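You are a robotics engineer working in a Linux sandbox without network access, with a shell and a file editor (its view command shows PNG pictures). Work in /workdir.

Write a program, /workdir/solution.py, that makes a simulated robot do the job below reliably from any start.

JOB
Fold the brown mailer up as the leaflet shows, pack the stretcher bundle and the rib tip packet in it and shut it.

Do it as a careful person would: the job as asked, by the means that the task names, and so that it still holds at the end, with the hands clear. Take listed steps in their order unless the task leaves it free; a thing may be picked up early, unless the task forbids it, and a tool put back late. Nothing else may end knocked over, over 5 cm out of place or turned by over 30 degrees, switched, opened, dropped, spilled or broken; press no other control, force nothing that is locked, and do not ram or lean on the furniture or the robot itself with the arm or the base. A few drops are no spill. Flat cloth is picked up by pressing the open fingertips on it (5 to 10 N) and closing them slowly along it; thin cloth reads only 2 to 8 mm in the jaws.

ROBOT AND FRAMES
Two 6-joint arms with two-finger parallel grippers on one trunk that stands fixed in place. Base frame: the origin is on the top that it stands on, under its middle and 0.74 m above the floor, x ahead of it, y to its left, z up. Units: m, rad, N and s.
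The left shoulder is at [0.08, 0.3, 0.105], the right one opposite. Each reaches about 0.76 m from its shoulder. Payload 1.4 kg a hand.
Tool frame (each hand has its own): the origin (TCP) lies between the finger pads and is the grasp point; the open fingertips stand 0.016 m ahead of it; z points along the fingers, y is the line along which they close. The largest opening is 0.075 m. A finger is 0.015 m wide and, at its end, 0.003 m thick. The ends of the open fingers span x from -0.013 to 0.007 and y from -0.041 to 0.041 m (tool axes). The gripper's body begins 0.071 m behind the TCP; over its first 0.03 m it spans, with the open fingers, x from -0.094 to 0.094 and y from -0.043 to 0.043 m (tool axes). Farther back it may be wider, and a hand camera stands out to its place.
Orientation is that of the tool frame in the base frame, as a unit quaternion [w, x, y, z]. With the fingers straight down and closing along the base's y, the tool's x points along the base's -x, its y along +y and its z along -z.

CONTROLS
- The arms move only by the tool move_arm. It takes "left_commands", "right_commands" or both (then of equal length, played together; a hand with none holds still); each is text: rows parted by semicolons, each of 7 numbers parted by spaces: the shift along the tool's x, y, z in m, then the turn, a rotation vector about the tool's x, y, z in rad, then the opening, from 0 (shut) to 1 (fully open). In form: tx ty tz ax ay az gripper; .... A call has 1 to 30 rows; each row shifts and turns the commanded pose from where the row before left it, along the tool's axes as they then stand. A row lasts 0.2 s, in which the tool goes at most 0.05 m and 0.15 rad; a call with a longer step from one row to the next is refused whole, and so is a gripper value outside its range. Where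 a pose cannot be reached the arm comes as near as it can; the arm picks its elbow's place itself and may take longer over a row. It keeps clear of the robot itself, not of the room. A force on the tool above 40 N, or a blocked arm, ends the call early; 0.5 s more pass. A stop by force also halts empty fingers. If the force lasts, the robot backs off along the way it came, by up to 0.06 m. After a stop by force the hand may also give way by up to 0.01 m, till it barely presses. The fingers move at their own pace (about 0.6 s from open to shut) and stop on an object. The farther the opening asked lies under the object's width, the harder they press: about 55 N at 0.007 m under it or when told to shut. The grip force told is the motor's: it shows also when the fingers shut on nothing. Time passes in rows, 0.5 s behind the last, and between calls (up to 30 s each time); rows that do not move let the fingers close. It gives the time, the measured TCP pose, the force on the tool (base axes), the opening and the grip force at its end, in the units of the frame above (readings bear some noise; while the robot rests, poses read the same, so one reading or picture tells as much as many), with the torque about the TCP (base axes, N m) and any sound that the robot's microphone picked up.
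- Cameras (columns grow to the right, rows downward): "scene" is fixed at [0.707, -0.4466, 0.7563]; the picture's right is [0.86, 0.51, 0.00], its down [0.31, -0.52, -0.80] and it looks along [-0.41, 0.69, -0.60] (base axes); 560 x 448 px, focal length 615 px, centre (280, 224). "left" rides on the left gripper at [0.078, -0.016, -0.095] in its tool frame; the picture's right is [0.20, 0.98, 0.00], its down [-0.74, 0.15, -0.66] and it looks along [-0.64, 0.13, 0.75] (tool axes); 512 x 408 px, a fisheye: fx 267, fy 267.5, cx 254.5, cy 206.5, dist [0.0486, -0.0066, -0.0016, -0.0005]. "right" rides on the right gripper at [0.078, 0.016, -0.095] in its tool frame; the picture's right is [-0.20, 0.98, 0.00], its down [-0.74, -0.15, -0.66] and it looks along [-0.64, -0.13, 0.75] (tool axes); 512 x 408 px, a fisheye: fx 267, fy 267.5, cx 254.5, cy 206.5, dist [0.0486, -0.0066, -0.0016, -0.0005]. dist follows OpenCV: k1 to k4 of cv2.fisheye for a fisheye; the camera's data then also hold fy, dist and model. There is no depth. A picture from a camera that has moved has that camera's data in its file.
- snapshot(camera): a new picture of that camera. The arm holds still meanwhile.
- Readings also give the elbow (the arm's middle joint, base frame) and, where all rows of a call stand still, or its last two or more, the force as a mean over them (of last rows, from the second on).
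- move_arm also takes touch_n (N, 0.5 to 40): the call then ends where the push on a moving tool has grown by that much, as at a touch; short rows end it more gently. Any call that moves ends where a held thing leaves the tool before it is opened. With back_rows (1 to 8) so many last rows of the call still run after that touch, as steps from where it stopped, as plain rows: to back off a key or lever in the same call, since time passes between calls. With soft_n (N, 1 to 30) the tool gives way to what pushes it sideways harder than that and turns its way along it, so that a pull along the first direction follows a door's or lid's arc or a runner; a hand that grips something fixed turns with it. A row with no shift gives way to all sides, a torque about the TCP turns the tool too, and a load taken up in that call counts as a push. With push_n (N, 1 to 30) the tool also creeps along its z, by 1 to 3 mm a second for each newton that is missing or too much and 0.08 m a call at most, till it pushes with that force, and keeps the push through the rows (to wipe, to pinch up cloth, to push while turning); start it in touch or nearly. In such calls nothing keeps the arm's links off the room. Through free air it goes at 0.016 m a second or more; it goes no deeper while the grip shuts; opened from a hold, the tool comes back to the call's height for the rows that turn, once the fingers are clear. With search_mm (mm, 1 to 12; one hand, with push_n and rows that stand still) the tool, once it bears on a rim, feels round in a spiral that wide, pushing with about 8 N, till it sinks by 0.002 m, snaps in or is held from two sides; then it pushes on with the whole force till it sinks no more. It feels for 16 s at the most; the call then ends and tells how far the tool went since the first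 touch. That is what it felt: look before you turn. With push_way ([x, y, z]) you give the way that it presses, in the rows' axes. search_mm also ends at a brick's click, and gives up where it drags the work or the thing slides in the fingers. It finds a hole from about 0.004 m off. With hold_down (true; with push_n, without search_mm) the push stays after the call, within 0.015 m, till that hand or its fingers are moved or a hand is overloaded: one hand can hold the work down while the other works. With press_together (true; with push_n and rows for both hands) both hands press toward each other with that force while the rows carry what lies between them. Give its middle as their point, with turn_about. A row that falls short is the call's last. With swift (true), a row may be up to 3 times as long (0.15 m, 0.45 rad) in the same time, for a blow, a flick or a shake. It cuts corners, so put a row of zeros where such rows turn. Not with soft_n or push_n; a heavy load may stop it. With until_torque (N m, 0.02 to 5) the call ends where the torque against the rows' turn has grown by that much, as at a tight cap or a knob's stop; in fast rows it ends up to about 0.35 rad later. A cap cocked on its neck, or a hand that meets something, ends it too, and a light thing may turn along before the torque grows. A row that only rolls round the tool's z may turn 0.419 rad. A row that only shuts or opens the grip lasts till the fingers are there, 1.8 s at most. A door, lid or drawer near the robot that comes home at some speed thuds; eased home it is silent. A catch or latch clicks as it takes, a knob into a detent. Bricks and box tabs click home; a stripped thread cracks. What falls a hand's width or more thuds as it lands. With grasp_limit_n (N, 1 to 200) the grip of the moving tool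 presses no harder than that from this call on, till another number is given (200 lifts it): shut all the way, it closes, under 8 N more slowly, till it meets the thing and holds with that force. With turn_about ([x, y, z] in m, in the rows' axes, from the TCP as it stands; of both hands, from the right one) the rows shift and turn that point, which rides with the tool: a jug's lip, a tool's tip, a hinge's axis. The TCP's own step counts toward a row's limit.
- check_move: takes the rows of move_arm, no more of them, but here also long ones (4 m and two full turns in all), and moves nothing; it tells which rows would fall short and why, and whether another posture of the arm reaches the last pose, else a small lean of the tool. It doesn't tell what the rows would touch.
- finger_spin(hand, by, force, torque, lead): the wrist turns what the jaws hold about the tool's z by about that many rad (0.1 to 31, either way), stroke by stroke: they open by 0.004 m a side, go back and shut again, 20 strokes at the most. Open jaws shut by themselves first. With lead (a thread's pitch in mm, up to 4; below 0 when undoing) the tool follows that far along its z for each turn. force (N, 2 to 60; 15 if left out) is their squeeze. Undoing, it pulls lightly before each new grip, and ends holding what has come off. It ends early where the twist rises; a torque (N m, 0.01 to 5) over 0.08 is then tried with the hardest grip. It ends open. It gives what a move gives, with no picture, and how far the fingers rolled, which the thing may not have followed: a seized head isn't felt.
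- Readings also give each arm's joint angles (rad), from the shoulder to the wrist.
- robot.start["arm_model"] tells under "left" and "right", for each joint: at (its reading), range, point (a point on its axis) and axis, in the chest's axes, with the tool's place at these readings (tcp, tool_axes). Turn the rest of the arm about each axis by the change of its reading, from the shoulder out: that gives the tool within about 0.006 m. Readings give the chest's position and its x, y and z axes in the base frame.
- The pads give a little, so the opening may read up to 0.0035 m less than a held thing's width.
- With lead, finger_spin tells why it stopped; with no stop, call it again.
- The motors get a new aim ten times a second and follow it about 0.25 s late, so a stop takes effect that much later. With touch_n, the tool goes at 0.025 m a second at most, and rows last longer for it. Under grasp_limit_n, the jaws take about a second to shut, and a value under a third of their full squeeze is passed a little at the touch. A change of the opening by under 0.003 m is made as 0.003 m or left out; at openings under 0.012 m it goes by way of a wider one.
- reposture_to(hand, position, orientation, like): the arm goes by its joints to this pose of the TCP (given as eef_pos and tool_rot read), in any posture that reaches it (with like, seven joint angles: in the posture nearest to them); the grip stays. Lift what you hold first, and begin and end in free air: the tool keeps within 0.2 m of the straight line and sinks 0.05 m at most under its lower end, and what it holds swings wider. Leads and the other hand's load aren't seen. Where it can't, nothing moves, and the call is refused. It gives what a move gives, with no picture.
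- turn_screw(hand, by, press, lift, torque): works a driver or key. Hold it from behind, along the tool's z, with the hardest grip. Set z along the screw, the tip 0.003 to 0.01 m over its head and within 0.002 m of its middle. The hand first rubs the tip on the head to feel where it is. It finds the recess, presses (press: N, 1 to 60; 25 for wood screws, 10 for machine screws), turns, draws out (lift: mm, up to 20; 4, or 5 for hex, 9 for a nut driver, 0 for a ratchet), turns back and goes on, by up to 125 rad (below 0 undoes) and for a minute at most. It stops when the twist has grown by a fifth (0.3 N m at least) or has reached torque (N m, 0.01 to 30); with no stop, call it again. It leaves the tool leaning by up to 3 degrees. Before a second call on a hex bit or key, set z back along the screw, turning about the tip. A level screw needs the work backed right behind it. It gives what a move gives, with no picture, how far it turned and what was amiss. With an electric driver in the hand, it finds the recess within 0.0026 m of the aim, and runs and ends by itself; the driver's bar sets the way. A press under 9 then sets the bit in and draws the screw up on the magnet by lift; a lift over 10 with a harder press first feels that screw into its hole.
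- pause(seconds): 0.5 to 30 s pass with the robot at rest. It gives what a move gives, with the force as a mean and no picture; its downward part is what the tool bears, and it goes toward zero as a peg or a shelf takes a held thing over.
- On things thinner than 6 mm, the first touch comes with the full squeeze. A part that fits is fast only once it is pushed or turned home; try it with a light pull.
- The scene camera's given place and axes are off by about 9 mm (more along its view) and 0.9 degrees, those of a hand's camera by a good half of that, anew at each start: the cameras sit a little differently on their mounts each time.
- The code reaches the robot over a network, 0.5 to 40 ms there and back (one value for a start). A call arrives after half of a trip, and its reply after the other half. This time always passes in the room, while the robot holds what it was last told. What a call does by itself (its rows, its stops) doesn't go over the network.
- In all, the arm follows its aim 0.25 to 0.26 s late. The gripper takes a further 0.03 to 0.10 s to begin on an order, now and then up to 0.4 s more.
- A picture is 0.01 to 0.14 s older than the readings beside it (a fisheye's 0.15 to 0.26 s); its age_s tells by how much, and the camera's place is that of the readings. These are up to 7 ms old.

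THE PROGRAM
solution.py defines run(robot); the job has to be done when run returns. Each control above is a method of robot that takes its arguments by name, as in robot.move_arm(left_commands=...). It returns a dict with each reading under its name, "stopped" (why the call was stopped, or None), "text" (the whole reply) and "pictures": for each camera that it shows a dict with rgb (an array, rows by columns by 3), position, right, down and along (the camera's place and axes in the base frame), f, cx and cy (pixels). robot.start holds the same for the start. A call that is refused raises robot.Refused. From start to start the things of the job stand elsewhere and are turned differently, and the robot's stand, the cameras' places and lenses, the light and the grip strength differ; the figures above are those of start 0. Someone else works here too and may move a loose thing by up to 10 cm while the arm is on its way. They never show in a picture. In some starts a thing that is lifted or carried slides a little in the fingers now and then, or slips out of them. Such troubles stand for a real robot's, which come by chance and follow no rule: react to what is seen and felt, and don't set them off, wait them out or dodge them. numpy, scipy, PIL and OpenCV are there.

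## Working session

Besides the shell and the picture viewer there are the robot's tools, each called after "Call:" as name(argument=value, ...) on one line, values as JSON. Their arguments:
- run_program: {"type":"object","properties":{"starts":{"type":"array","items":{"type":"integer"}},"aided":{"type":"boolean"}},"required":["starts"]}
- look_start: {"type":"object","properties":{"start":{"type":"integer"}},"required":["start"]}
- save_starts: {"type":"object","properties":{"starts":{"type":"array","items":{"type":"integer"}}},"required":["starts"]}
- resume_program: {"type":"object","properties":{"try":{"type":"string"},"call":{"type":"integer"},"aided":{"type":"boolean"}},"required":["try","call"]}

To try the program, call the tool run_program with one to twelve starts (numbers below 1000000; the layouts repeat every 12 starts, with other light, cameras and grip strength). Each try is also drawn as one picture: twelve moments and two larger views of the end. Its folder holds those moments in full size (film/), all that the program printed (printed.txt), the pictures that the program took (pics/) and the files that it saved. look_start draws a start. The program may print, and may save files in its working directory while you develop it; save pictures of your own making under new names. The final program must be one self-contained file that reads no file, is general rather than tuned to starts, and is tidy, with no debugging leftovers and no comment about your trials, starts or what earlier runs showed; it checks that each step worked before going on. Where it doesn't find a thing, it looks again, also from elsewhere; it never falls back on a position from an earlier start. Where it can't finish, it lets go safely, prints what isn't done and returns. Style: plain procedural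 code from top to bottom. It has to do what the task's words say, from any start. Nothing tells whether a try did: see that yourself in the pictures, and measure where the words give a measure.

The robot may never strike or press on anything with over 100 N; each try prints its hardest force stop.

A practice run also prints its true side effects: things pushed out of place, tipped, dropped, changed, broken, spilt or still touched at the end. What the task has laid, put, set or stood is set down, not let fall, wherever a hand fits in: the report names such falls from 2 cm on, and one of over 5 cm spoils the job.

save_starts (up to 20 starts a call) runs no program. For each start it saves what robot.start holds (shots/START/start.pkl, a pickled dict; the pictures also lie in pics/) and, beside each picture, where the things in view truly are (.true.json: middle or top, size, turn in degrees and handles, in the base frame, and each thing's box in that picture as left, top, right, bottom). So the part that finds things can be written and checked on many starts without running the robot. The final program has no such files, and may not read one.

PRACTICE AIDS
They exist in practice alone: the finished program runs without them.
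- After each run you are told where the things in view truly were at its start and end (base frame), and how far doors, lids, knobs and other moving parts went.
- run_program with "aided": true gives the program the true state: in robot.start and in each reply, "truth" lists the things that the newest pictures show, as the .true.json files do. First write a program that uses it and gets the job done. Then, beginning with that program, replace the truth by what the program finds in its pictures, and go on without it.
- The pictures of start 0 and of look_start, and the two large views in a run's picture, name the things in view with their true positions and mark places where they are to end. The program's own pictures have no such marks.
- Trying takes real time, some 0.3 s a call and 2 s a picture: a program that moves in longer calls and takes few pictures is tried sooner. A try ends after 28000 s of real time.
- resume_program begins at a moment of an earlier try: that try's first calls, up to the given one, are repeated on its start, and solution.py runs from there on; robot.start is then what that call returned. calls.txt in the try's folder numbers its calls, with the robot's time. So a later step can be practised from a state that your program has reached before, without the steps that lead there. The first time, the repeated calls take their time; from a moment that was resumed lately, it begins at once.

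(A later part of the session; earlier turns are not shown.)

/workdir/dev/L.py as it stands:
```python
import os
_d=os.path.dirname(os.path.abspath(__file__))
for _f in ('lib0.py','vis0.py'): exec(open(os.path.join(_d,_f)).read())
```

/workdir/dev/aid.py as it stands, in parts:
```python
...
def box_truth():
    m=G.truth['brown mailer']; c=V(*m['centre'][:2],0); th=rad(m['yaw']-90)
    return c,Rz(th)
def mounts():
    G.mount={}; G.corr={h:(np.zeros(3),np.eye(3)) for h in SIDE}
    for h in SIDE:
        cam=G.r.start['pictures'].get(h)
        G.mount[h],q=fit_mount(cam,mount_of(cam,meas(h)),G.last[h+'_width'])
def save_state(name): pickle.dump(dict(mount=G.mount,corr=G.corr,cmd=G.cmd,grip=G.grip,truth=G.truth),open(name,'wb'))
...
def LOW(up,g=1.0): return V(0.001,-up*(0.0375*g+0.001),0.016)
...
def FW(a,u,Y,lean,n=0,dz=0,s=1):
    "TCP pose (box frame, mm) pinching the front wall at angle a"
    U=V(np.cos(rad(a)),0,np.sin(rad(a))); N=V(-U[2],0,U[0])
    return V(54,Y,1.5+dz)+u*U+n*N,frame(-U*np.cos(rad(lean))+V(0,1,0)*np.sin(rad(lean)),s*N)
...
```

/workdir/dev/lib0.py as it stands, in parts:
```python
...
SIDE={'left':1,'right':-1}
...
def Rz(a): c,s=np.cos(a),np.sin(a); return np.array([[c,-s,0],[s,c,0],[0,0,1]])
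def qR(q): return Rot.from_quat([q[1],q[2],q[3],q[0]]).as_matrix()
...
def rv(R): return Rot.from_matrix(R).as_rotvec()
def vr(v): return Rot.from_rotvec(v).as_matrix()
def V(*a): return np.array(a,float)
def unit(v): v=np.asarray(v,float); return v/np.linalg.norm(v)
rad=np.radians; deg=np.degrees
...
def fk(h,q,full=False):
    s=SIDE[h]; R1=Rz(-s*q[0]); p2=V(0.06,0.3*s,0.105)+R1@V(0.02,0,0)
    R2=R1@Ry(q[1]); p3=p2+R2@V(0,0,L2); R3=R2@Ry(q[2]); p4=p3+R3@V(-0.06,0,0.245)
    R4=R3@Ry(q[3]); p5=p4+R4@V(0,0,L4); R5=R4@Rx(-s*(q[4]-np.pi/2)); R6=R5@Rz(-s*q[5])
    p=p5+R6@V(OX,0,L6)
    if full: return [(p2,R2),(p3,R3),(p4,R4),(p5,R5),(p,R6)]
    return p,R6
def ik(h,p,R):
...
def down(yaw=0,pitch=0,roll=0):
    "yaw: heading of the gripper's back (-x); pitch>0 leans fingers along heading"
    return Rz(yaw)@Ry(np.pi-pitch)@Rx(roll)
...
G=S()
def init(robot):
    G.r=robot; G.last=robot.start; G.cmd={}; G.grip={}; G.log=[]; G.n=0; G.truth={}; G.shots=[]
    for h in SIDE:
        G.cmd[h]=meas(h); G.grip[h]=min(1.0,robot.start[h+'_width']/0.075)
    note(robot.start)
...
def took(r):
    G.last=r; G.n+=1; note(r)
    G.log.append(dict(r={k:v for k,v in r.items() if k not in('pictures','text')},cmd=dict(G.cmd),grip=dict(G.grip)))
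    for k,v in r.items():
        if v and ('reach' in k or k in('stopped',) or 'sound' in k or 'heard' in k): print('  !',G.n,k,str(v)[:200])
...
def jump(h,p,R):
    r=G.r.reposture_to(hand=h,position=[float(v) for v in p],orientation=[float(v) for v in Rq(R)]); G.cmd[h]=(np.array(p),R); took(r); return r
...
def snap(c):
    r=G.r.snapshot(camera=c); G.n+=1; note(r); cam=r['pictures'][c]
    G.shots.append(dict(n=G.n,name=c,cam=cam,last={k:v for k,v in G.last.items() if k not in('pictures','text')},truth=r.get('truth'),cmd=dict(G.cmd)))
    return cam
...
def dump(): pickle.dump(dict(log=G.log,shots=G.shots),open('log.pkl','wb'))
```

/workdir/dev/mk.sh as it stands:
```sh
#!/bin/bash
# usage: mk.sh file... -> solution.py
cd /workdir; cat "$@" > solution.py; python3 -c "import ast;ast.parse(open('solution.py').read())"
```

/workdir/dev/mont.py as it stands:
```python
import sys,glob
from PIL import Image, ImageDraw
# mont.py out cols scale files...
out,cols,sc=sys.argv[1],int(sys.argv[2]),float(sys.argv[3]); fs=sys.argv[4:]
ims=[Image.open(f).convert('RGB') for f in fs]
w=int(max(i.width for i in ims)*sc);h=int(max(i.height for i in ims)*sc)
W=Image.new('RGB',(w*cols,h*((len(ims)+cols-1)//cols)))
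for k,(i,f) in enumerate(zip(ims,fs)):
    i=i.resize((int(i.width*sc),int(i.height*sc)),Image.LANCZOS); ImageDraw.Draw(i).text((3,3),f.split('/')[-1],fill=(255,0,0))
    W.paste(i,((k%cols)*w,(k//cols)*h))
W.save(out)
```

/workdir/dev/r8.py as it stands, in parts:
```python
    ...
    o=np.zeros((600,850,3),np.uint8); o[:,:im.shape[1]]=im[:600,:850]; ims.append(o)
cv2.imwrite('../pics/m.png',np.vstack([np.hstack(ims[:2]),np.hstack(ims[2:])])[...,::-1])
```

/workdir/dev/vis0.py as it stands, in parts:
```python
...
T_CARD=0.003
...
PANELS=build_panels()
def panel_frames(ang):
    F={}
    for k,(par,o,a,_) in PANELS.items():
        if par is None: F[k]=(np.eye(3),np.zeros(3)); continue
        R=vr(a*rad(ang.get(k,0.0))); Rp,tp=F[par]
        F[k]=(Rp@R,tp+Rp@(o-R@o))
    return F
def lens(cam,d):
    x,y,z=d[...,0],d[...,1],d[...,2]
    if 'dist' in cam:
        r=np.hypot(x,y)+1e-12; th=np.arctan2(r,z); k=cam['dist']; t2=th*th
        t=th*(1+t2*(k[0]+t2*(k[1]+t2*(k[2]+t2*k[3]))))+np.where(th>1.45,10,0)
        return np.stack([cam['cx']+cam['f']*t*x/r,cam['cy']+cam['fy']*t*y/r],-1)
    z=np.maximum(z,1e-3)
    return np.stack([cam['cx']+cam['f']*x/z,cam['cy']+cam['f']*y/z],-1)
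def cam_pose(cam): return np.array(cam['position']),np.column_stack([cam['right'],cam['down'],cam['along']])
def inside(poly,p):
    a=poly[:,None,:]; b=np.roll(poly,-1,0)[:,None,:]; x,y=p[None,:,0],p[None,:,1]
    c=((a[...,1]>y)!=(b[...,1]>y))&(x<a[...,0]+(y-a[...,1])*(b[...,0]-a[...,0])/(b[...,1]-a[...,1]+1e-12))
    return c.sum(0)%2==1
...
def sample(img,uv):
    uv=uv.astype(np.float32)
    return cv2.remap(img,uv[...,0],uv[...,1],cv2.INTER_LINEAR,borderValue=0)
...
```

```bash
cd /workdir
ls runs/015_start5/pics runs/014_start5/pics | grep png | tr '\n' ' '; python3 dev/mont.py pics/m.png 3 1.1 $(ls runs/015_start5/pics/*scene.png | tail -1) $(ls runs/014_start5/pics/*left.png | tail -2 | head -1) $(ls runs/014_start5/pics/*right.png | tail -1)
```

```text
048_right.png 049_scene.png 055_right.png 060_left.png 062_left.png 064_left.png 066_left.png 072_scene.png 073_scene.png 084_scene.png 092_scene.png 099_scene.png 103_scene.png 
```

View /workdir/pics/m.png

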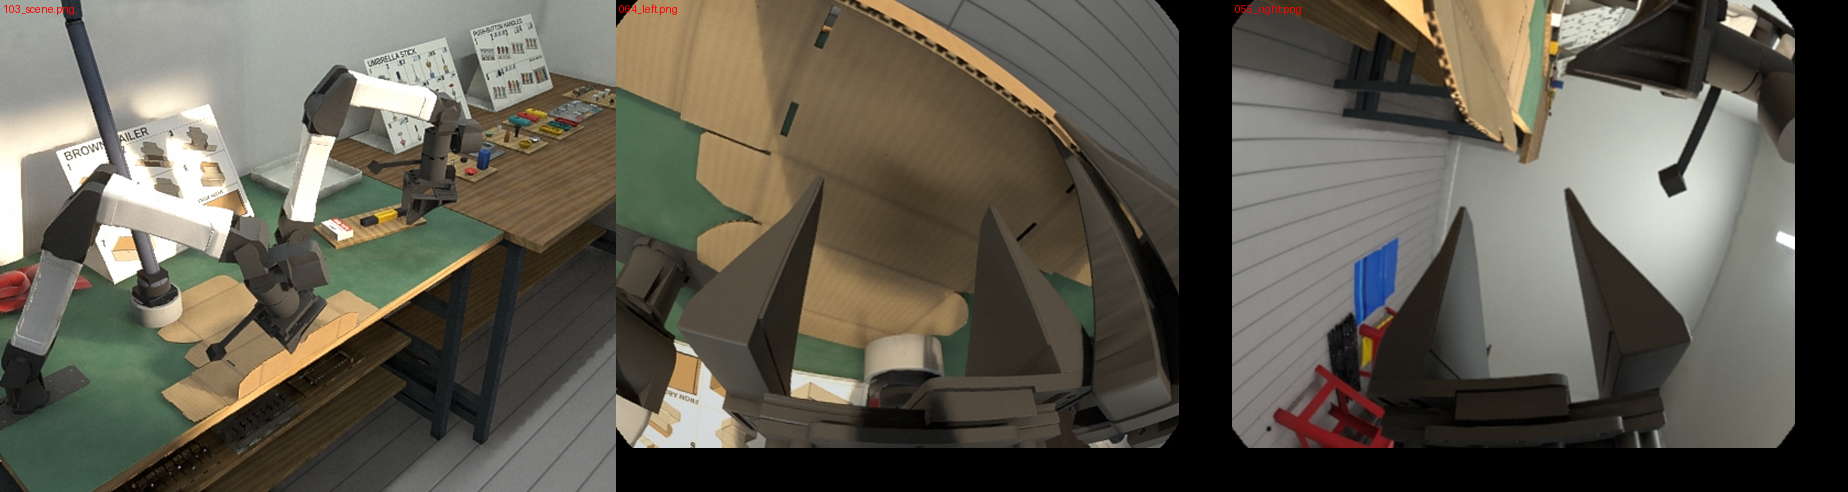

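```bash
cd /workdir/dev; cat > t2.py <<'EOF'
from L import *
ims=[]
for s in range(12):
    st=pickle.load(open('../shots/%d/start.pkl'%s,'rb')); cam=st['pictures']['scene']; p,R=cam_pose(cam)
    xs=np.arange(-0.2,0.55,0.0025); ys=np.arange(-0.55,0.85,0.0025)
    X,Y=np.meshgrid(xs,ys,indexing='ij'); P=np.stack([X,Y,0*X],-1)
    im=sample(cam['rgb'],lens(cam,(P-p)@R)).copy(); f=im.astype(float)
    gr=((f[...,0]-f[...,1])/(f.sum(-1)+30)<-0.04)&(f[...,1]>f[...,2])
    cnt=gr.sum(1); edge=xs[np.nonzero(cnt>15)[0].max()]
    T={}
    for c in ('scene','left','right'):
        t=json.load(open('../shots/%d/pics/000_%s.true.json'%(s,c))); t=t if isinstance(t,list) else t['things']
        for x in t: T[x['name']]=x
    g=lambda n:(T[n]['centre'][:2],T[n]['yaw']) if n in T else None
    print(s,'edge %.3f'%edge,g('brown mailer'),'board',g('goods board'),'bundle',g('stretcher bundle'),'pk',g('rib tip packet'))
    for x,y in ((0,0),(0.06,0.3),(0.06,-0.3)): cv2.circle(im,(int((y+0.55)/0.0025),int((x+0.2)/0.0025)),15,(255,0,0),1)
    cv2.putText(im,str(s),(5,20),0,0.7,(255,255,0),2); ims.append(im)
cv2.imwrite('../pics/m.png',np.vstack([np.hstack(ims[i:i+3]) for i in range(0,12,3)])[...,::-1])
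EOF
python3 t2.py
```

```text
0 edge 0.390 ([0.257, 0.204], 52.0) board None bundle ([0.125, 0.55], -177.0) pk ([0.268, 0.552], 94.0)
1 edge 0.295 ([0.209, -0.174], 92.0) board ([0.104, 0.146], 89.0) bundle ([0.059, 0.146], -179.0) pk ([0.202, 0.144], 92.0)
2 edge 0.340 ([0.21, 0.158], 59.0) board ([0.133, 0.558], 12.0) bundle ([0.123, 0.602], 104.0) pk ([0.154, 0.462], 15.0)
3 edge 0.350 ([0.202, 0.228], 82.0) board None bundle ([0.144, 0.534], -124.0) pk ([0.228, 0.649], 147.0)
4 edge 0.373 ([0.231, 0.214], 75.0) board None bundle ([0.092, 0.596], 126.0) pk ([0.172, 0.478], 37.0)
5 edge 0.308 ([0.166, 0.118], 87.0) board None bundle ([0.071, 0.634], 77.0) pk ([0.034, 0.496], -12.0)
6 edge 0.358 ([0.213, 0.127], 96.0) board None bundle ([0.155, 0.599], 43.0) pk ([0.048, 0.504], -46.0)
7 edge 0.358 ([0.179, 0.129], 113.0) board ([0.154, 0.504], 90.0) bundle ([0.109, 0.504], -178.0) pk ([0.252, 0.505], 93.0)
8 edge 0.423 ([0.236, 0.198], 77.0) board ([0.238, 0.56], 68.0) bundle ([0.196, 0.577], 160.0) pk ([0.329, 0.523], 71.0)
9 edge 0.388 ([0.242, 0.159], 69.0) board ([0.238, 0.505], 144.0) bundle ([0.211, 0.468], -124.0) pk ([0.296, 0.584], 147.0)
10 edge 0.345 ([0.238, -0.134], 110.0) board ([0.17, 0.158], 96.0) bundle ([0.125, 0.153], -172.0) pk ([0.267, 0.168], 99.0)
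11 edge 0.338 ([0.242, 0.194], 78.0) board ([0.172, 0.561], 23.0) bundle ([0.154, 0.603], 115.0) pk ([0.21, 0.471], 26.0)
```

View /workdir/pics/m.png

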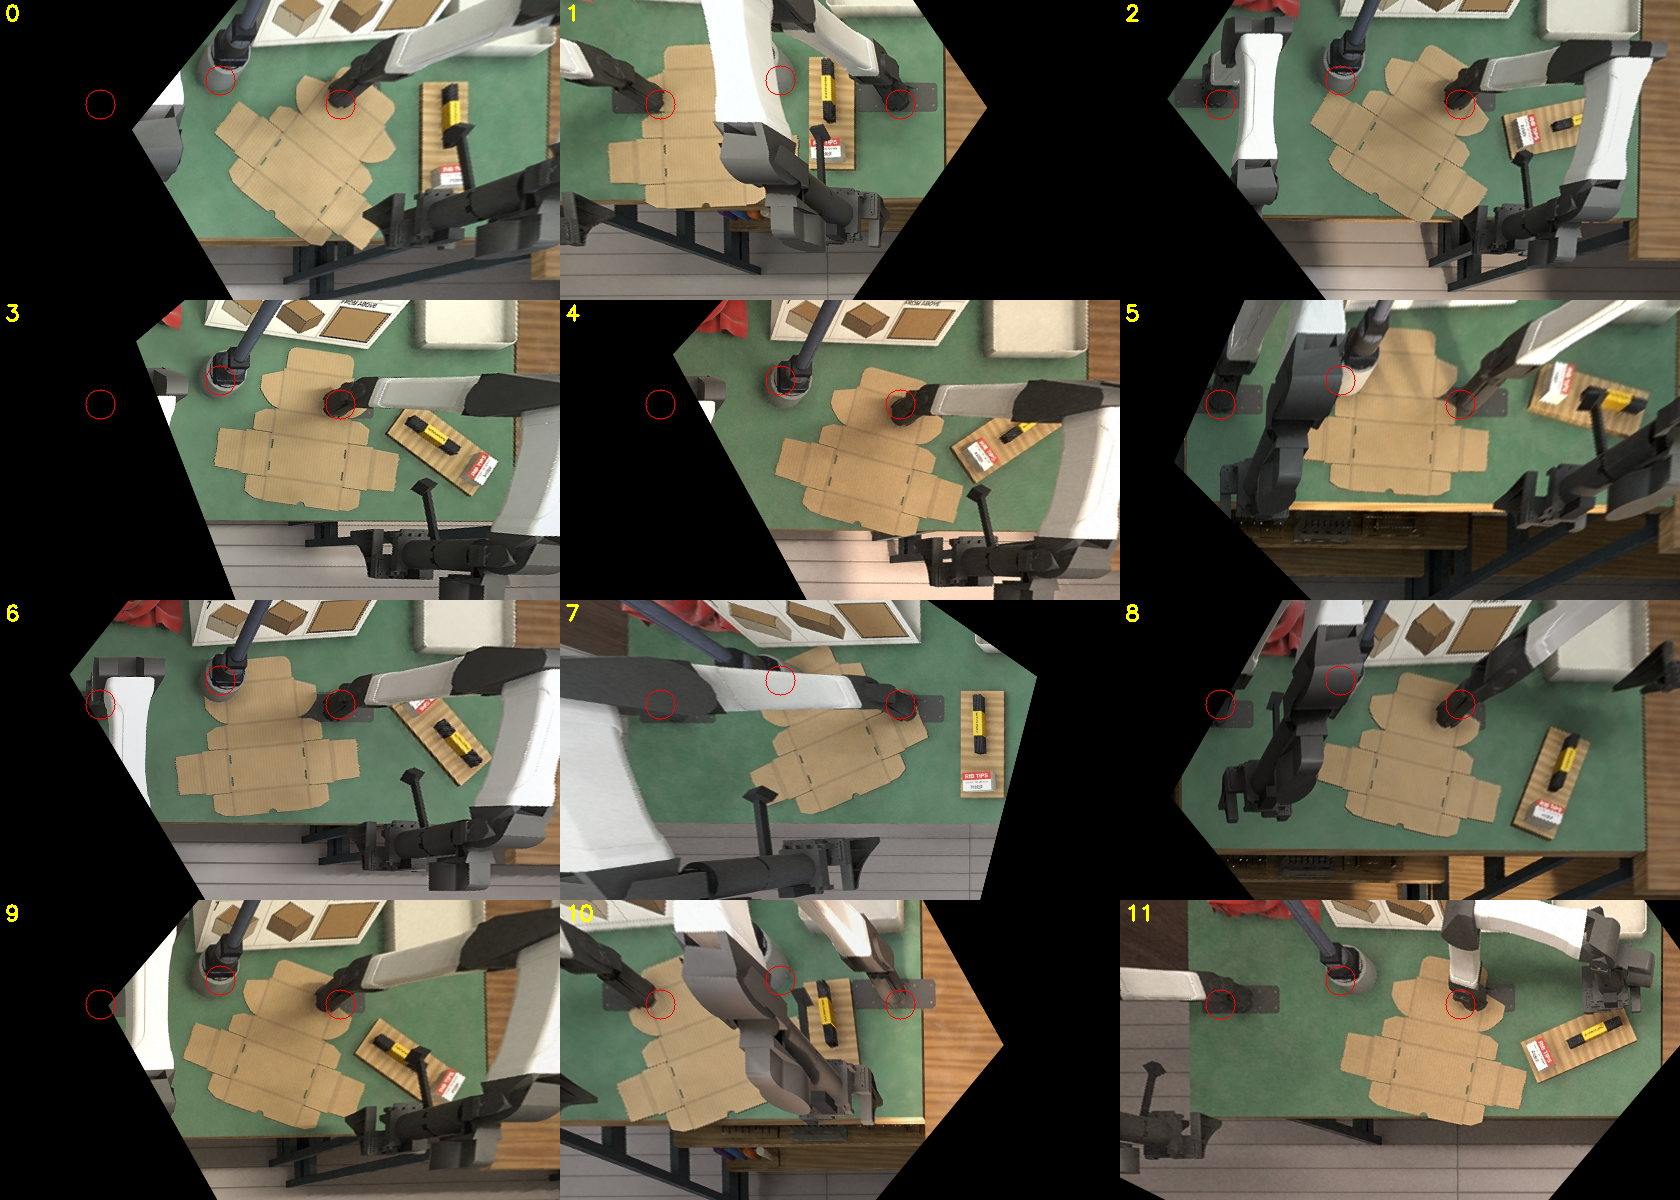

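```bash
cd /workdir/dev; cat > vis1.py <<'EOF'
NAMES=list(PANELS)
def chain(k): return [] if PANELS[k][0] is None else chain(PANELS[k][0])+[k]
def edge_samples(step=0.004):
    K=[];Q=[];O=[]
    for i,k in enumerate(NAMES):
        poly=PANELS[k][3]
        for a,b in zip(poly,np.roll(poly,-1,0)):
            n=max(1,int(np.linalg.norm(b-a)/step)); t=unit(b-a)
            for j in range(n): K.append(i); Q.append([*(a+(b-a)*(j+0.5)/n),T_CARD/2]); O.append((t[1],-t[0],0))
    return np.array(K),np.array(Q),np.array(O)
EK,EQ,EO=edge_samples()
def cast(F,p,d):
    "first panel (index, -1 for none) and distance along each ray d from p"
    best=np.full(len(d),9.0); idx=np.full(len(d),-1)
    for i,k in enumerate(NAMES):
        R,t=F[k]; o=(p-t)@R; e=d@R; s=(T_CARD/2-o[2])/np.where(np.abs(e[:,2])<1e-9,1e-9,e[:,2])
        hit=(s>0)&(s<best)&inside(PANELS[k][3],o[:2]+s[:,None]*e[:,:2]); best[hit]=s[hit]; idx[hit]=i
    return idx,best
def rows_unit(v): return v/(np.linalg.norm(v,axis=-1,keepdims=True)+1e-12)
def silhouette(F,p):
    Rs=np.array([F[k][0] for k in NAMES])[EK]; ts=np.array([F[k][1] for k in NAMES])[EK]
    P=np.einsum('nij,nj->ni',Rs,EQ)+ts; O=np.einsum('nij,nj->ni',Rs,EO); N=Rs[:,:,2]
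    m=rows_unit(np.cross(np.cross(N,O),P-p)); m*=np.sign((m*O).sum(1))[:,None]
    lift=np.sign((m*N).sum(1))[:,None]*N*T_CARD/2; keep=np.ones(len(P),bool)
    for dd in (0.001,0.005): keep&=cast(F,p,rows_unit(P+lift+dd*m-p))[0]<0
    return np.nonzero(keep)[0],lift[keep],m[keep]
def fit(cam,p,R,ang,free={},spans=(24,16,10,6,4,3),prior=(0.02,0.08),mask=None):
    "camera pose (p,R) in the box frame and the free hinge angles (name: sigma deg), refined on the card/table outline"
    img=cv2.GaussianBlur(cam['rgb'].astype(np.float32),(0,0),0.7); p0,R0=p.copy(),R.copy(); a0=dict(ang); ang=dict(ang); fr=list(free)
    if mask is not None: img=img*mask[...,None]
    Wp=np.diag([1/prior[0]**2]*3+[1/prior[1]**2]*3+[1/rad(free[k])**2 for k in fr])*9
    moves=np.array([[k in chain(n) for k in fr] for n in NAMES]).reshape(len(NAMES),len(fr))
    for span in spans:
        F=panel_frames(ang); sel,lift,m=silhouette(F,p)
        place=lambda F:np.einsum('nij,nj->ni',np.array([F[k][0] for k in NAMES])[EK[sel]],EQ[sel])+np.array([F[k][1] for k in NAMES])[EK[sel]]+lift
        P=place(F); uv=lens(cam,(P-p)@R); t=rows_unit(lens(cam,(P+0.001*np.cross(m,rows_unit(P-p))-p)@R)-uv); n=np.column_stack([-t[:,1],t[:,0]])
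        n*=np.sign(((lens(cam,(P+0.001*m-p)@R)-uv)*n).sum(1))[:,None]
        s=np.arange(-span-3,span+3.01,0.5); prof=sample(img,uv[:,None]+s[None,:,None]*n[:,None])
        ch=(prof[...,0]-prof[...,1])/(prof.sum(-1)+30); red=np.log(prof[...,0]+10)
        g=red[:,4:-8]-red[:,8:-4]; ok=(ch[:,:-12]>0.03)&(ch[:,12:]<-0.03)
        g=np.where(ok,g,0); j=g.argmax(1); i=np.arange(len(j)); good=(g[i,j]>0.15)&(j>0)&(j<g.shape[1]-1)
        jj=np.clip(j,1,g.shape[1]-2); a,b,c=g[i,jj-1],g[i,jj],g[i,jj+1]
        off=s[6:-6][j]+0.5*np.clip(0.5*(a-c)/(a-2*b+c-1e-9),-0.5,0.5)
        sel,lift,n,tg=sel[good],lift[good],n[good],(uv+off[:,None]*n)[good]
        for it in range(4):
            F=panel_frames(ang); P=place(F); f=lambda P:((lens(cam,(P-p)@R)-tg)*n).sum(1)
            r=f(P); g=np.column_stack([(f(P+e*1e-5)-r)/1e-5 for e in np.eye(3)]); cols=[-g,-np.cross(P-p,g)]
            for j,k in enumerate(fr):
                Rk,tk=F[k]; cols.append(((g*np.cross(Rk@PANELS[k][2],P-Rk@PANELS[k][1]-tk)).sum(1)*moves[EK[sel],j])[:,None])
            J=np.hstack(cols); w=1/(1+(r/max(0.7,span/4))**2); H=J.T@(J*w[:,None])+Wp
            d=-np.linalg.solve(H,J.T@(w*r)+Wp@np.r_[p-p0,rv(R@R0.T),[rad(ang.get(k,0)-a0.get(k,0)) for k in fr]])
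            p=p+d[:3]; R=vr(d[3:6])@R
            for j,k in enumerate(fr): ang[k]=ang.get(k,0)+deg(d[6+j])
    return p,R,ang,int((np.abs(r)<1.2).sum()),np.median(np.abs(r)) if len(r) else 9,np.sqrt(np.diag(np.linalg.inv(H)))
EOF
cat L.py; sed -i "s/'vis0.py'/'vis0.py','vis1.py'/" L.py
cat > e11.py <<'EOF'
def run(robot):
    init(robot); mounts(); G.box=box_truth(); c,Rb=G.box; rng=np.random.default_rng(1)
    try:
        for h,o in (('right','left'),('left','right')):
            s=SIDE[h]; jump(o,V(0.2,-s*0.52,0.14),down(rad(-s*50))); n=0
            while n<22:
                p=V(rng.uniform(0.17,0.33),c[1]+rng.uniform(-0.14,0.14),rng.uniform(0.05,0.13)); hd=deg(np.arctan2(p[1]-0.3*s,p[0]-0.06))
                R=P(hd+rng.uniform(-110,110),rng.uniform(0,50),hd+rng.uniform(-100,100)); q,m=ik(h,p,R)
                cp=p+R@G.mount[h][0]; al=R@G.mount[h][1][:,2]; w=fk(h,q,True)[3][0]
                if m<0.15 or cp[2]<0.09 or al[2]>-0.6 or w[0]<0.17 or cp[0]<0.12 or (p+R@V(-0.094,0,-0.06))[2]<0.04 or np.hypot(p[0]-0.06,p[1]-0.3*s)<0.24: continue
                if np.linalg.norm((cp-al*cp[2]/al[2]-c)[:2]-V(-0.04,0))>0.13: continue
                try: jump(h,p,R)
                except robot.Refused: continue
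                took(robot.pause(seconds=0.5)); snap(h); n+=1
        save_state('state.pkl')
    finally: dump()
EOF
cd ..; dev/mk.sh dev/lib0.py dev/vis0.py dev/aid.py dev/e11.py
```

```text
import os
_d=os.path.dirname(os.path.abspath(__file__))
for _f in ('lib0.py','vis0.py'): exec(open(os.path.join(_d,_f)).read())
```

Call:
run_program(starts=[6,20], aided=true)

```text
start 6: the program ran to its end; ended at 101 s after 134 calls; force stops 0; side effects: none; picture: runs/016_start6/film.png
truly, at the start (base frame, m): brown mailer middle [0.213, 0.127, 0.002], turned 96.0 degrees; stretcher bundle middle [0.155, 0.599, 0.018], turned 43.0 degrees; brown mailer inside top [0.209, 0.126, 0.003], turned 96.0 degrees; rib tip packet middle [0.048, 0.504, 0.019], turned -46.0 degrees; brown mailer right front ear middle [0.284, 0.257, 0.002], turned to -0.0 degrees (shut 90.0, open 0.0); brown mailer front wall middle [0.298, 0.136, 0.002], turned to 0.0 degrees (shut 90.0, open 0.0); brown mailer right outer wall middle [0.199, 0.258, 0.002], turned to -0.0 degrees (shut 90.0, open 0.0); brown mailer right wall top middle [0.195, 0.293, 0.002], turned to 0.0 degrees (shut 90.0, open 0.0); brown mailer right inner wall middle [0.191, 0.327, 0.002], turned to 0.0 degrees (shut 90.0, open 0.0); brown mailer left inner wall middle [0.235, -0.074, 0.002], turned to 0.0 degrees (shut 90.0, open 0.0); brown mailer right back ear middle [0.116, 0.238, 0.002], turned to 0.0 degrees (shut 90.0, open 0.0); brown mailer left front ear middle [0.31, 0.015, 0.002], turned to -0.0 degrees (shut 90.0, open 0.0); brown mailer left wall top middle [0.232, -0.04, 0.002], turned to 0.0 degrees (shut 90.0, open 0.0); brown mailer back wall middle [0.128, 0.117, 0.002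], turned to -0.0 degrees (shut 90.0, open 0.0); brown mailer left outer wall middle [0.228, -0.005, 0.002], turned to -0.0 degrees (shut 90.0, open 0.0); brown mailer right lid wing middle [0.032, 0.22, 0.002], turned to 0.0 degrees (shut 90.0, open 0.0)
truly, at the end (base frame, m): brown mailer middle [0.213, 0.127, 0.002], turned 96.0 degrees; stretcher bundle middle [0.155, 0.599, 0.018], turned 43.0 degrees; brown mailer inside top [0.209, 0.126, 0.003], turned 96.0 degrees; rib tip packet middle [0.048, 0.504, 0.019], turned -46.0 degrees; brown mailer front wall middle [0.298, 0.136, 0.002], turned to 0.0 degrees (shut 90.0, open 0.0); brown mailer back wall middle [0.128, 0.117, 0.002], turned to -0.0 degrees (shut 90.0, open 0.0); brown mailer left outer wall middle [0.228, -0.005, 0.002], turned to -0.0 degrees (shut 90.0, open 0.0); brown mailer left front ear middle [0.31, 0.015, 0.002], turned to -0.0 degrees (shut 90.0, open 0.0); brown mailer left back ear middle [0.143, -0.003, 0.002], turned to 0.0 degrees (shut 90.0, open 0.0); brown mailer left wall top middle [0.232, -0.04, 0.002], turned to 0.0 degrees (shut 90.0, open 0.0); brown mailer right outer wall middle [0.199, 0.258, 0.002], turned to -0.0 degrees (shut 90.0, open 0.0); brown mailer right front ear middle [0.284, 0.257, 0.002], turned to -0.0 degrees (shut 90.0, open 0.0); brown mailer right back ear middle [0.116, 0.238, 0.002], turned to 0.0 degrees (shut 90.0, open 0.0); brown mailer left inner wall middle [0.235, -0.074, 0.002], turned to 0.0 degrees (shut 90.0, open 0.0); brown mailer lid middle [0.045, 0.108, 0.002], turned to -0.0 degrees (shut 90.0, open 0.0); brown mailer right wall top middle [0.195, 0.293, 0.002], turned to 0.0 degrees (shut 90.0, open 0.0)
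truly, parts that move: brown mailer right front ear turns from 90 (shut) to 0 (open) degrees: -0 at the start, -0 to -0 on the way, -0 at the end; brown mailer front wall turns from 90 (shut) to 0 (open) degrees: 0 at the start, 0 to 0 on the way, 0 at the end; brown mailer right outer wall turns from 90 (shut) to 0 (open) degrees: -0 at the start, -0 to -0 on the way, -0 at the end; brown mailer right wall top turns from 90 (shut) to 0 (open) degrees: 0 at the start, 0 to 0 on the way, 0 at the end; brown mailer right inner wall turns from 90 (shut) to 0 (open) degrees: 0 at the start, 0 to 0 on the way, 0 at the end; brown mailer left inner wall turns from 90 (shut) to 0 (open) degrees: 0 at the start, 0 to 0 on the way, 0 at the end; brown mailer right back ear turns from 90 (shut) to 0 (open) degrees: 0 at the start, 0 to 0 on the way, 0 at the end; brown mailer left front ear turns from 90 (shut) to 0 (open) degrees: -0 at the start, -0 to -0 on the way, -0 at the end

start 20: the program ran to its end; ended at 107 s after 134 calls; force stops 0; side effects: none; picture: runs/016_start20/film.png
truly, at the start (base frame, m): brown mailer middle [0.236, 0.198, 0.002], turned 77.0 degrees; stretcher bundle middle [0.196, 0.577, 0.018], turned 160.0 degrees; brown mailer inside top [0.232, 0.199, 0.003], turned 77.0 degrees; rib tip packet middle [0.329, 0.523, 0.019], turned 71.0 degrees; goods board middle [0.238, 0.56, 0.005], turned 68.0 degrees; white tray middle [-0.145, 0.665, 0.015], turned 90.0 degrees; brown mailer right lid wing middle [0.097, 0.347, 0.002], turned to 0.0 degrees (shut 90.0, open 0.0); brown mailer right inner wall middle [0.283, 0.395, 0.002], turned to 0.0 degrees (shut 90.0, open 0.0); brown mailer right back ear middle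 [0.182, 0.336, 0.002], turned to 0.0 degrees (shut 90.0, open 0.0); brown mailer right wall top middle [0.275, 0.361, 0.002], turned to 0.0 degrees (shut 90.0, open 0.0); short shaft middle [0.035, 1.025, 0.097], turned 90.0 degrees; brown mailer right outer wall middle [0.267, 0.327, 0.002], turned to -0.0 degrees (shut 90.0, open 0.0); brown mailer left inner wall middle [0.19, 0.002, 0.002], turned to 0.0 degrees (shut 90.0, open 0.0); buffer spring middle [0.1, 1.025, 0.022], turned 90.0 degrees; brown mailer left front ear middle [0.29, 0.061, 0.002], turned to -0.0 degrees (shut 90.0, open 0.0); red rosette middle [0.165, 1.025, 0.021], turned 90.0 degrees
truly, at the end (base frame, m): brown mailer middle [0.236, 0.197, 0.002], turned 76.0 degrees; stretcher bundle middle [0.196, 0.577, 0.018], turned 160.0 degrees; brown mailer inside top [0.232, 0.198, 0.003], turned 76.0 degrees; rib tip packet middle [0.329, 0.523, 0.019], turned 71.0 degrees; brown mailer front wall middle [0.319, 0.177, 0.002], turned to 0.1 degrees (shut 90.0, open 0.0); brown mailer left front ear middle [0.289, 0.059, 0.002], turned to 0.0 degrees (shut 90.0, open 0.0); brown mailer left outer wall middle [0.205, 0.069, 0.002], turned to 0.0 degrees (shut 90.0, open 0.0); brown mailer left wall top middle [0.196, 0.035, 0.002], turned to -0.0 degrees (shut 90.0, open 0.0); brown mailer back wall middle [0.153, 0.218, 0.002], turned to 0.0 degrees (shut 90.0, open 0.0); brown mailer left back ear middle [0.126, 0.1, 0.002], turned to 0.0 degrees (shut 90.0, open 0.0); brown mailer left inner wall middle [0.188, 0.001, 0.002], turned to -0.0 degrees (shut 90.0, open 0.0); brown mailer right front ear middle [0.347, 0.295, 0.002], turned to 0.0 degrees (shut 90.0, open 0.0); brown mailer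 right outer wall middle [0.268, 0.326, 0.002], turned to 0.0 degrees (shut 90.0, open 0.0); brown mailer right back ear middle [0.183, 0.335, 0.002], turned to 0.0 degrees (shut 90.0, open 0.0); brown mailer right wall top middle [0.276, 0.36, 0.002], turned to 0.0 degrees (shut 90.0, open 0.0); brown mailer lid middle [0.072, 0.238, 0.002], turned to 0.1 degrees (shut 90.0, open 0.0)
truly, parts that move: brown mailer right lid wing turns from 90 (shut) to 0 (open) degrees: 0 at the start, 0 to 0 on the way, -0 at the end; brown mailer right inner wall turns from 90 (shut) to 0 (open) degrees: 0 at the start, 0 to 0 on the way, 0 at the end; brown mailer right back ear turns from 90 (shut) to 0 (open) degrees: 0 at the start, 0 to 0 on the way, 0 at the end; brown mailer right wall top turns from 90 (shut) to 0 (open) degrees: 0 at the start, 0 to 0 on the way, 0 at the end; brown mailer right outer wall turns from 90 (shut) to 0 (open) degrees: -0 at the start, -0 to -0 on the way, 0 at the end; brown mailer left inner wall turns from 90 (shut) to 0 (open) degrees: 0 at the start, 0 to 0 on the way, -0 at the end; brown mailer left front ear turns from 90 (shut) to 0 (open) degrees: -0 at the start, -0 to -0 on the way, 0 at the end; brown mailer right front ear turns from 90 (shut) to 0 (open) degrees: -0 at the start, -0 to -0 on the way, 0 at the end
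```

```bash
cd /workdir/dev; cat > t3.py <<'EOF'
from L import *
out={}
for run in ('016_start6','016_start20'):
    D=pickle.load(open('../runs/%s/log.pkl'%run,'rb')); stt=pickle.load(open('../runs/%s/state.pkl'%run,'rb')); rows=[]
    for sh in D['shots']:
        h=sh['name']; r=sh['last']; m=[t for t in sh['truth'] if t['name']=='brown mailer']
        if m: c=V(*m[0]['centre'][:2],0); Rb=Rz(rad(m[0]['yaw']-90))
        tp,tR=np.array(r[h+'_eef_pos']),qR(r[h+'_tool_rot']); mp,mR=stt['mount'][h]
        p,R,_,n,e,sd=fit(sh['cam'],Rb.T@(tp+tR@mp-c),Rb.T@tR@mR,{},spans=(40,30,24,16,10,6,4,3,3))
        q=r[h+'_joint angles']; q=np.array(q[:2]+q[3:]); qc=ik(h,*sh['cmd'][h])[0]
        TR=Rb@R@mR.T; TP=c+Rb@p-TR@mp; qt=ik(h,TP,TR)[0]
        rows.append(dict(h=h,q=q,qc=qc,qt=qt,p=p,R=R,n=n,e=e,sd=sd,c=c,Rb=Rb,mount=(mp,mR)))
        if run[-1]=='6': print(h[0],n,'%.2f'%e,'sd %.1f %.2f'%(sd[:3].max()*1000,deg(sd[3:].max())),'dp',((TP-tp)*1000).round().astype(int),'dq',deg(qt-q).round(1),'q',deg(q).round().astype(int))
    out[run]=rows
pickle.dump(out,open('calib.pkl','wb'))
EOF
python3 t3.py
```

```text
r 182 0.29 sd 0.6 0.15 dp [ 2 -5 -5] dq [-0.3  1.3 -1.2  2.3  1.5 -0.8] q [ 40   6 115  43  52  28]
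r 133 0.23 sd 0.7 0.16 dp [  6  -8 -11] dq [-0.7  0.7  1.   0.8  0.4 -1.7] q [ 76  51  43  73 105 -80]
r 146 0.39 sd 0.5 0.10 dp [  3  -8 -10] dq [-0.1  1.7 -1.1  2.1  2.  -1. ] q [64 39 71 64 79 65]
r 109 0.40 sd 1.0 0.19 dp [ 3 -7 -8] dq [-0.5  1.5 -1.1  1.9  1.3 -1.6] q [59 38 69 76 75 83]
r 113 0.44 sd 0.7 0.14 dp [ 4 -7 -8] dq [-0.4  1.9 -1.5  2.3  1.4 -1.2] q [58 37 73 73 70 70]
r 130 0.40 sd 0.8 0.19 dp [  5  -8 -12] dq [-0.4  1.6 -0.9  2.3  1.8 -1.1] q [61 23 94 43 75 84]
r 161 0.43 sd 0.8 0.17 dp [ 5 -8 -9] dq [-0.3  1.7 -1.2  2.3  1.7 -0.8] q [63 31 77 61 83 73]
r 161 0.42 sd 1.1 0.21 dp [  2  -4 -11] dq [-0.3  1.7 -0.6  1.6  1.3 -1.7] q [ 48  10 110  45  50  74]
r 139 0.36 sd 0.6 0.12 dp [  5 -10  -8] dq [-0.7  1.2 -0.4  1.9  1.3 -1.6] q [59 23 94 56 73 71]
r 114 0.33 sd 1.8 0.49 dp [ 3 -7 -5] dq [ 0.   1.2  0.   1.3  1.9 -0.5] q [ 68  18  93  65  99 -75]
r 131 0.28 sd 0.5 0.10 dp [  2  -6 -10] dq [-0.4  1.5 -0.5  1.4  0.4 -1.4] q [ 64  19  99  37  94 -86]
r 115 0.26 sd 0.5 0.11 dp [ 3 -6 -5] dq [-0.1  1.5 -1.   1.9  1.3 -0.9] q [ 59  29  79  64  83 -14]
r 120 0.35 sd 0.8 0.12 dp [ 6 -8 -7] dq [-0.8  1.7 -1.5  2.6  1.  -1.6] q [59 42 61 72 57  6]
r 155 0.31 sd 0.3 0.08 dp [ 5 -8 -6] dq [-0.7  1.6 -0.9  1.6  1.  -1.2] q [ 63  33  78  67  86 -27]
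r 114 0.48 sd 0.6 0.15 dp [ 3 -2 -3] dq [ 0.   1.5 -2.1  2.   1.8  0.1] q [46 37 84 76 55 34]
r 137 0.46 sd 0.9 0.23 dp [  5  -6 -10] dq [-0.5  1.8 -1.8  3.1  1.8 -1.2] q [51 30 92 44 54 83]
r 124 0.40 sd 0.6 0.19 dp [ 4 -6 -5] dq [-0.3  2.1 -2.1  2.8  1.5 -0.3] q [63 36 74 70 88 33]
r 189 0.38 sd 0.5 0.10 dp [ 2 -4 -7] dq [-0.3  2.  -1.5  2.3  0.6 -1.2] q [ 61  28  73  75  89 -87]
r 132 0.50 sd 0.4 0.10 dp [ 7 -8 -4] dq [-0.9  1.5 -0.7  1.9  1.  -1.6] q [ 71  20  96  63  92 -16]
r 154 0.38 sd 0.6 0.14 dp [ 2 -4 -4] dq [ 0.2  1.5 -0.7  1.4  1.7 -0.4] q [66 20 87 73 92 16]
r 172 0.29 sd 0.7 0.13 dp [ 3 -5 -5] dq [-0.2  1.6 -1.7  2.   1.4 -0.5] q [ 50  41  66  76  56 -21]
r 118 0.32 sd 0.9 0.17 dp [  5 -12 -14] dq [-0.7  0.8  0.3  1.7  0.8 -1.8] q [68 37 77 40 88 93]
l 138 0.33 sd 1.2 0.25 dp [ 1 -3 -2] dq [ 1.4 -0.4  0.6 -1.3  1.5 -0.6] q [ 35   3 115  60  79 -36]
l 167 0.44 sd 1.1 0.23 dp [-4  0 -3] dq [ 0.9 -1.4  2.  -2.2  0.8 -1.9] q [ 29   5 109  62  64  73]
l 126 0.22 sd 0.6 0.13 dp [ 1 -3 -2] dq [ 0.9 -0.7  1.3 -1.8  0.6 -1.4] q [ 43   5 109  65  90 -65]
l 158 0.53 sd 0.6 0.16 dp [-4  0 -4] dq [ 1.1 -1.3  1.7 -2.3  1.  -1.6] q [ 37   3 118  59  66  65]
l 126 0.36 sd 0.6 0.22 dp [-2  1 -2] dq [ 0.4 -1.1  1.6 -1.8  0.3 -2.2] q [ 47  14 104  61  84  57]
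l 143 0.25 sd 1.5 0.20 dp [ 0 -4 -1] dq [ 1.3 -0.7  1.2 -1.6  0.9 -1.6] q [ 45  -7 119  57  84 -75]
l 135 0.34 sd 1.2 0.20 dp [ 1 -2 -2] dq [ 1.1 -0.4  0.8 -1.4  1.1 -1.5] q [ 39   6 114  57  77 -23]
l 96 0.36 sd 1.9 0.28 dp [ 0 -2 -6] dq [ 1.  -0.6  0.9 -2.2  1.  -1.2] q [ 32  19 108  71  50 -10]
l 123 0.43 sd 1.3 0.28 dp [-1  2 -5] dq [ 0.1 -0.4  1.2 -1.7  0.4 -2.9] q [ 33  13 108  63  53  30]
l 106 0.49 sd 1.0 0.23 dp [ 0 -3 -1] dq [ 1.  -0.7  1.2 -1.6  1.4 -1.2] q [ 64   7 114  56  85 -93]
l 156 0.35 sd 0.8 0.14 dp [-1 -5 -1] dq [ 1.5 -0.6  1.2 -1.5  1.2 -1.3] q [ 50   0 111  64  87 -93]
l 131 0.44 sd 0.7 0.21 dp [-3  1 -3] dq [ 0.6 -1.2  1.5 -1.8  0.4 -2.5] q [ 38   3 125  42  63  62]
l 112 0.35 sd 1.1 0.21 dp [ 1 -4 -3] dq [ 0.9 -0.2  0.9 -1.8  0.9 -1.4] q [ 67   6 111  64  83 -69]
l 122 0.13 sd 0.7 0.12 dp [ 0 -4 -1] dq [ 1.1 -0.7  1.4 -1.8  0.9 -1.4] q [ 48  13 107  62  95 -84]
l 156 0.18 sd 1.5 0.19 dp [ 0 -4  0] dq [ 1.3 -0.9  1.3 -1.6  1.2 -1.4] q [ 44 -14 130  48  87 -78]
l 129 0.30 sd 0.9 0.20 dp [-2  1 -3] dq [ 1.1 -1.4  1.8 -2.   1.  -2. ] q [ 41  -3 124  49  74  41]
l 154 0.37 sd 0.6 0.10 dp [-2 -2 -3] dq [ 1.5 -0.9  1.2 -1.7  1.1 -1. ] q [ 44  -4 121  58  95  54]
l 186 0.50 sd 0.6 0.10 dp [-1 -2 -3] dq [ 0.7 -0.6  0.9 -1.8  0.4 -1.8] q [ 37   6 104  75  79  65]
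l 187 0.50 sd 0.6 0.11 dp [-1  0 -4] dq [ 0.6 -0.9  1.5 -2.1  0.4 -2.2] q [ 34  11 101  76  71  43]
l 168 0.51 sd 0.7 0.13 dp [-3 -1 -3] dq [ 1.3 -1.3  1.5 -1.9  1.  -1.4] q [ 33  -5 124  57  74  60]
l 103 0.28 sd 1.5 0.26 dp [ 1 -2 -3] dq [ 0.5 -1.   1.9 -2.4  0.5 -2.3] q [ 67   3 113  61  97 -40]
l 119 0.30 sd 1.2 0.23 dp [ 1 -3 -3] dq [ 1.  -0.5  1.2 -1.8  0.9 -1.9] q [ 54   1 116  61  87 -55]
```

```bash
cd /workdir/dev; cat > t4.py <<'EOF'
from L import *
from scipy.optimize import least_squares
out=pickle.load(open('calib.pkl','rb'))
def axes(h,q):
    s=SIDE[h]; F=fk(h,q,True)
    return [(V(0.06,0.3*s,0.105),V(0,0,-s)),(F[0][0],F[0][1][:,1]),(F[1][0],F[1][1][:,1]),(F[2][0],F[2][1][:,1]),(F[3][0],-s*F[3][1][:,0]),(F[3][0],-s*F[4][1][:,2])]
def grav(h,q):
    F=fk(h,q,True); A=axes(h,q)
    ms=[(1,1.2,F[0][0]+F[0][1]@V(0,0,0.14)),(2,0.9,F[1][0]+F[1][1]@V(-0.05,0,0.13)),(3,0.45,F[2][0]+F[2][1]@V(-0.04,0,0.06)),(5,1.0,F[4][0]+F[4][1]@V(-0.04,0,-0.1))]
    return np.array([sum(np.dot(a,np.cross(c-o,V(0,0,-9.81*m))) for k,m,c in ms if k>=j) for j,(o,a) in enumerate(A)])
for run,rows in out.items():
  rows=[r for r in rows if r['n']>60]
  for r in rows: r['g']=grav(r['h'],r['q'])
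  for model in ('off','off+flex','off+flex+mount','off+flex+mount+err'):
    def res(x,raw=False):
        o=[]
        for r in rows:
            h=r['h']; y=x[3:33] if h=='left' else x[33:63]
            q=r['q']+y[:6]+('flex' in model)*y[6:12]*r['g']+('err' in model)*y[18:24]*(r['qc']-r['q'])
            p,R=fk(h,q); mp,mR=r['mount']; c=r['c']+V(x[0],x[1],0); Rb=Rz(x[2])@r['Rb']
            TR=Rb@r['R']@mR.T; TP=c+Rb@r['p']-TR@mp
            if 'mount' in model: p=p+R@y[12:15]; R=R@vr(y[15:18])
            o.append(np.r_[(TP-p)*1000,deg(rv(TR@R.T))*3])
        return np.array(o) if raw else np.r_[np.ravel(o),x[:3]*1000/1,x[3:]*10]
    x=least_squares(res,np.zeros(63)).x; e=res(x,True)
    print(run,model,'rms mm',np.sqrt((e[:,:3]**2).mean(0)).round(1),'max',np.abs(e[:,:3]).max().round(1),'deg',(np.sqrt((e[:,3:]**2).mean(0))/3).round(2))
    if model!='off+flex':
      for y in (x[3:33],x[33:63]): print('    off',deg(y[:6]).round(1),'flex',deg(y[7:12]).round(2),'mnt',(y[12:15]*1000).round(1),deg(y[15:18]).round(1),y[18:24].round(2))
  E=np.array([deg(r['q']-r['qc']) for r in rows]); Gv=np.array([r['g'] for r in rows])
  for h in SIDE:
    k=np.array([r['h']==h for r in rows]); print(' meas-cmd',h,E[k].mean(0).round(2),E[k].std(0).round(2),'grav',Gv[k].mean(0).round(2),'dp',np.mean([fk(h,r['q'])[0]-fk(h,r['qc'])[0] for r in rows if r['h']==h],0).round(4),np.std([fk(h,r['q'])[0]-fk(h,r['qc'])[0] for r in rows if r['h']==h],0).round(4))
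EOF
python3 t4.py
```

```text
016_start6 off rms mm [1.2 1.6 1.1] max 4.5 deg [0.32 0.37 0.28]
    off [ 0.8 -0.8  1.3 -1.8  0.7 -1.9] flex [ 0.  0.  0. -0.  0.] mnt [ 0. -0. -0.] [ 0. -0.  0.] [ 0. -0.  0. -0.  0.  0.]
    off [-0.5  1.6 -1.   2.   1.2 -1.1] flex [0. 0. 0. 0. 0.] mnt [0. 0. 0.] [0. 0. 0.] [0. 0. 0. 0. 0. 0.]
016_start6 off+flex rms mm [1.  1.4 1. ] max 2.9 deg [0.34 0.31 0.28]
016_start6 off+flex+mount rms mm [1.  1.3 0.9] max 2.8 deg [0.29 0.28 0.27]
    off [ 1.  -1.8 -0.8 -2.4  0.8 -0.8] flex [0.15 0.55 0.22 0.34 0.83] mnt [-0.1  0.8 -1.7] [0.2 0.2 0.8] [ 0.  0.  0.  0. -0.  0.]
    off [-0.4  1.5 -4.6  2.1  1.  -0.5] flex [ 0.    0.72 -0.04  0.1  -0.11] mnt [-1.1 -0.3  0.7] [ 0.2 -0.3 -0.5] [0. 0. 0. 0. 0. 0.]
016_start6 off+flex+mount+err rms mm [0.9 1.2 0.9] max 2.8 deg [0.29 0.28 0.26]
    off [ 1.  -1.8 -0.8 -2.4  0.8 -0.8] flex [0.15 0.55 0.24 0.34 0.48] mnt [-0.1  0.8 -1.9] [0.2 0.2 0.8] [-0.1  -0.03 -0.01  0.03  0.02 -0.03]
    off [-0.4  1.5 -4.6  2.   1.  -0.5] flex [-0.    0.73  0.02  0.16  0.07] mnt [-1.1 -0.3  0.4] [ 0.2 -0.3 -0.5] [-0.21 -0.02 -0.04  0.03  0.03  0.  ]
 meas-cmd left [ 0.04 -0.01  0.08 -0.03  0.02 -0.04] [0.18 0.58 0.52 0.39 0.51 0.38] grav [ 0.    5.41  4.9   0.21  0.12 -0.  ] dp [-0.0005  0.0002 -0.0005] [0.0012 0.0015 0.0019]
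 meas-cmd right [-0.    0.16  0.05 -0.06  0.05 -0.02] [0.22 0.84 0.61 0.47 0.42 0.28] grav [ 0.    8.83  5.09  0.34  0.14 -0.01] dp [ 0.0002 -0.0001 -0.0016] [0.0015 0.0011 0.0046]
016_start20 off rms mm [1.2 2.3 1.2] max 6.0 deg [0.31 0.54 0.38]
    off [-1.4  1.1 -0.1  2.5 -0.8  0.8] flex [ 0. -0. -0.  0. -0.] mnt [-0. -0. -0.] [ 0. -0. -0.] [-0. -0.  0.  0.  0.  0.]
    off [ 3.  -0.1  0.7 -2.8  3.2 -1.9] flex [0. 0. 0. 0. 0.] mnt [0. 0. 0.] [0. 0. 0.] [0. 0. 0. 0. 0. 0.]
016_start20 off+flex rms mm [1.2 2.2 1. ] max 4.6 deg [0.35 0.46 0.36]
016_start20 off+flex+mount rms mm [1.2 2.1 0.9] max 5.1 deg [0.3  0.43 0.36]
    off [-1.1  1.5 -2.1  2.5 -0.7  0.5] flex [-0.05  0.36 -0.22 -1.    6.3 ] mnt [-0.8 -0.1 -0.1] [ 0.1  0.1 -0.5] [-0.  0.  0. -0. -0.  0.]
    off [ 3.  -1.   1.6 -3.3  3.3 -0.9] flex [ 0.08 -0.13  0.88 -0.07  7.96] mnt [-0.8 -0.5 -0.8] [-0.2 -0.5 -0.9] [0. 0. 0. 0. 0. 0.]
016_start20 off+flex+mount+err rms mm [1.2 2.  0.9] max 4.8 deg [0.29 0.41 0.35]
    off [-1.1  1.5 -2.3  2.6 -0.7  0.6] flex [-0.04  0.39 -0.35 -0.9   5.5 ] mnt [-0.8 -0.1 -0.1] [ 0.1  0.1 -0.6] [-0.29 -0.12  0.02 -0.08  0.01 -0.02]
    off [ 2.9 -1.1  1.6 -3.4  3.3 -1. ] flex [ 0.09 -0.11  0.91  0.08  7.86] mnt [-0.6 -0.4 -1.1] [-0.2 -0.4 -1. ] [-0.06 -0.05 -0.07 -0.    0.13  0.  ]
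 meas-cmd left [ 0.04  0.01 -0.02 -0.09  0.11 -0.02] [0.26 0.47 0.42 0.39 0.45 0.31] grav [ 0.    4.34  4.99  0.31  0.06 -0.  ] dp [ 0.0003 -0.0002 -0.0003] [0.0012 0.0011 0.0012]
 meas-cmd right [ 0.01 -0.05  0.13 -0.04  0.02  0.04] [0.19 0.84 0.57 0.48 0.43 0.32] grav [ 0.    9.99  5.31  0.54  0.09 -0.  ] dp [-0.0002 -0.0001 -0.0003] [0.0012 0.0011 0.0051]
```

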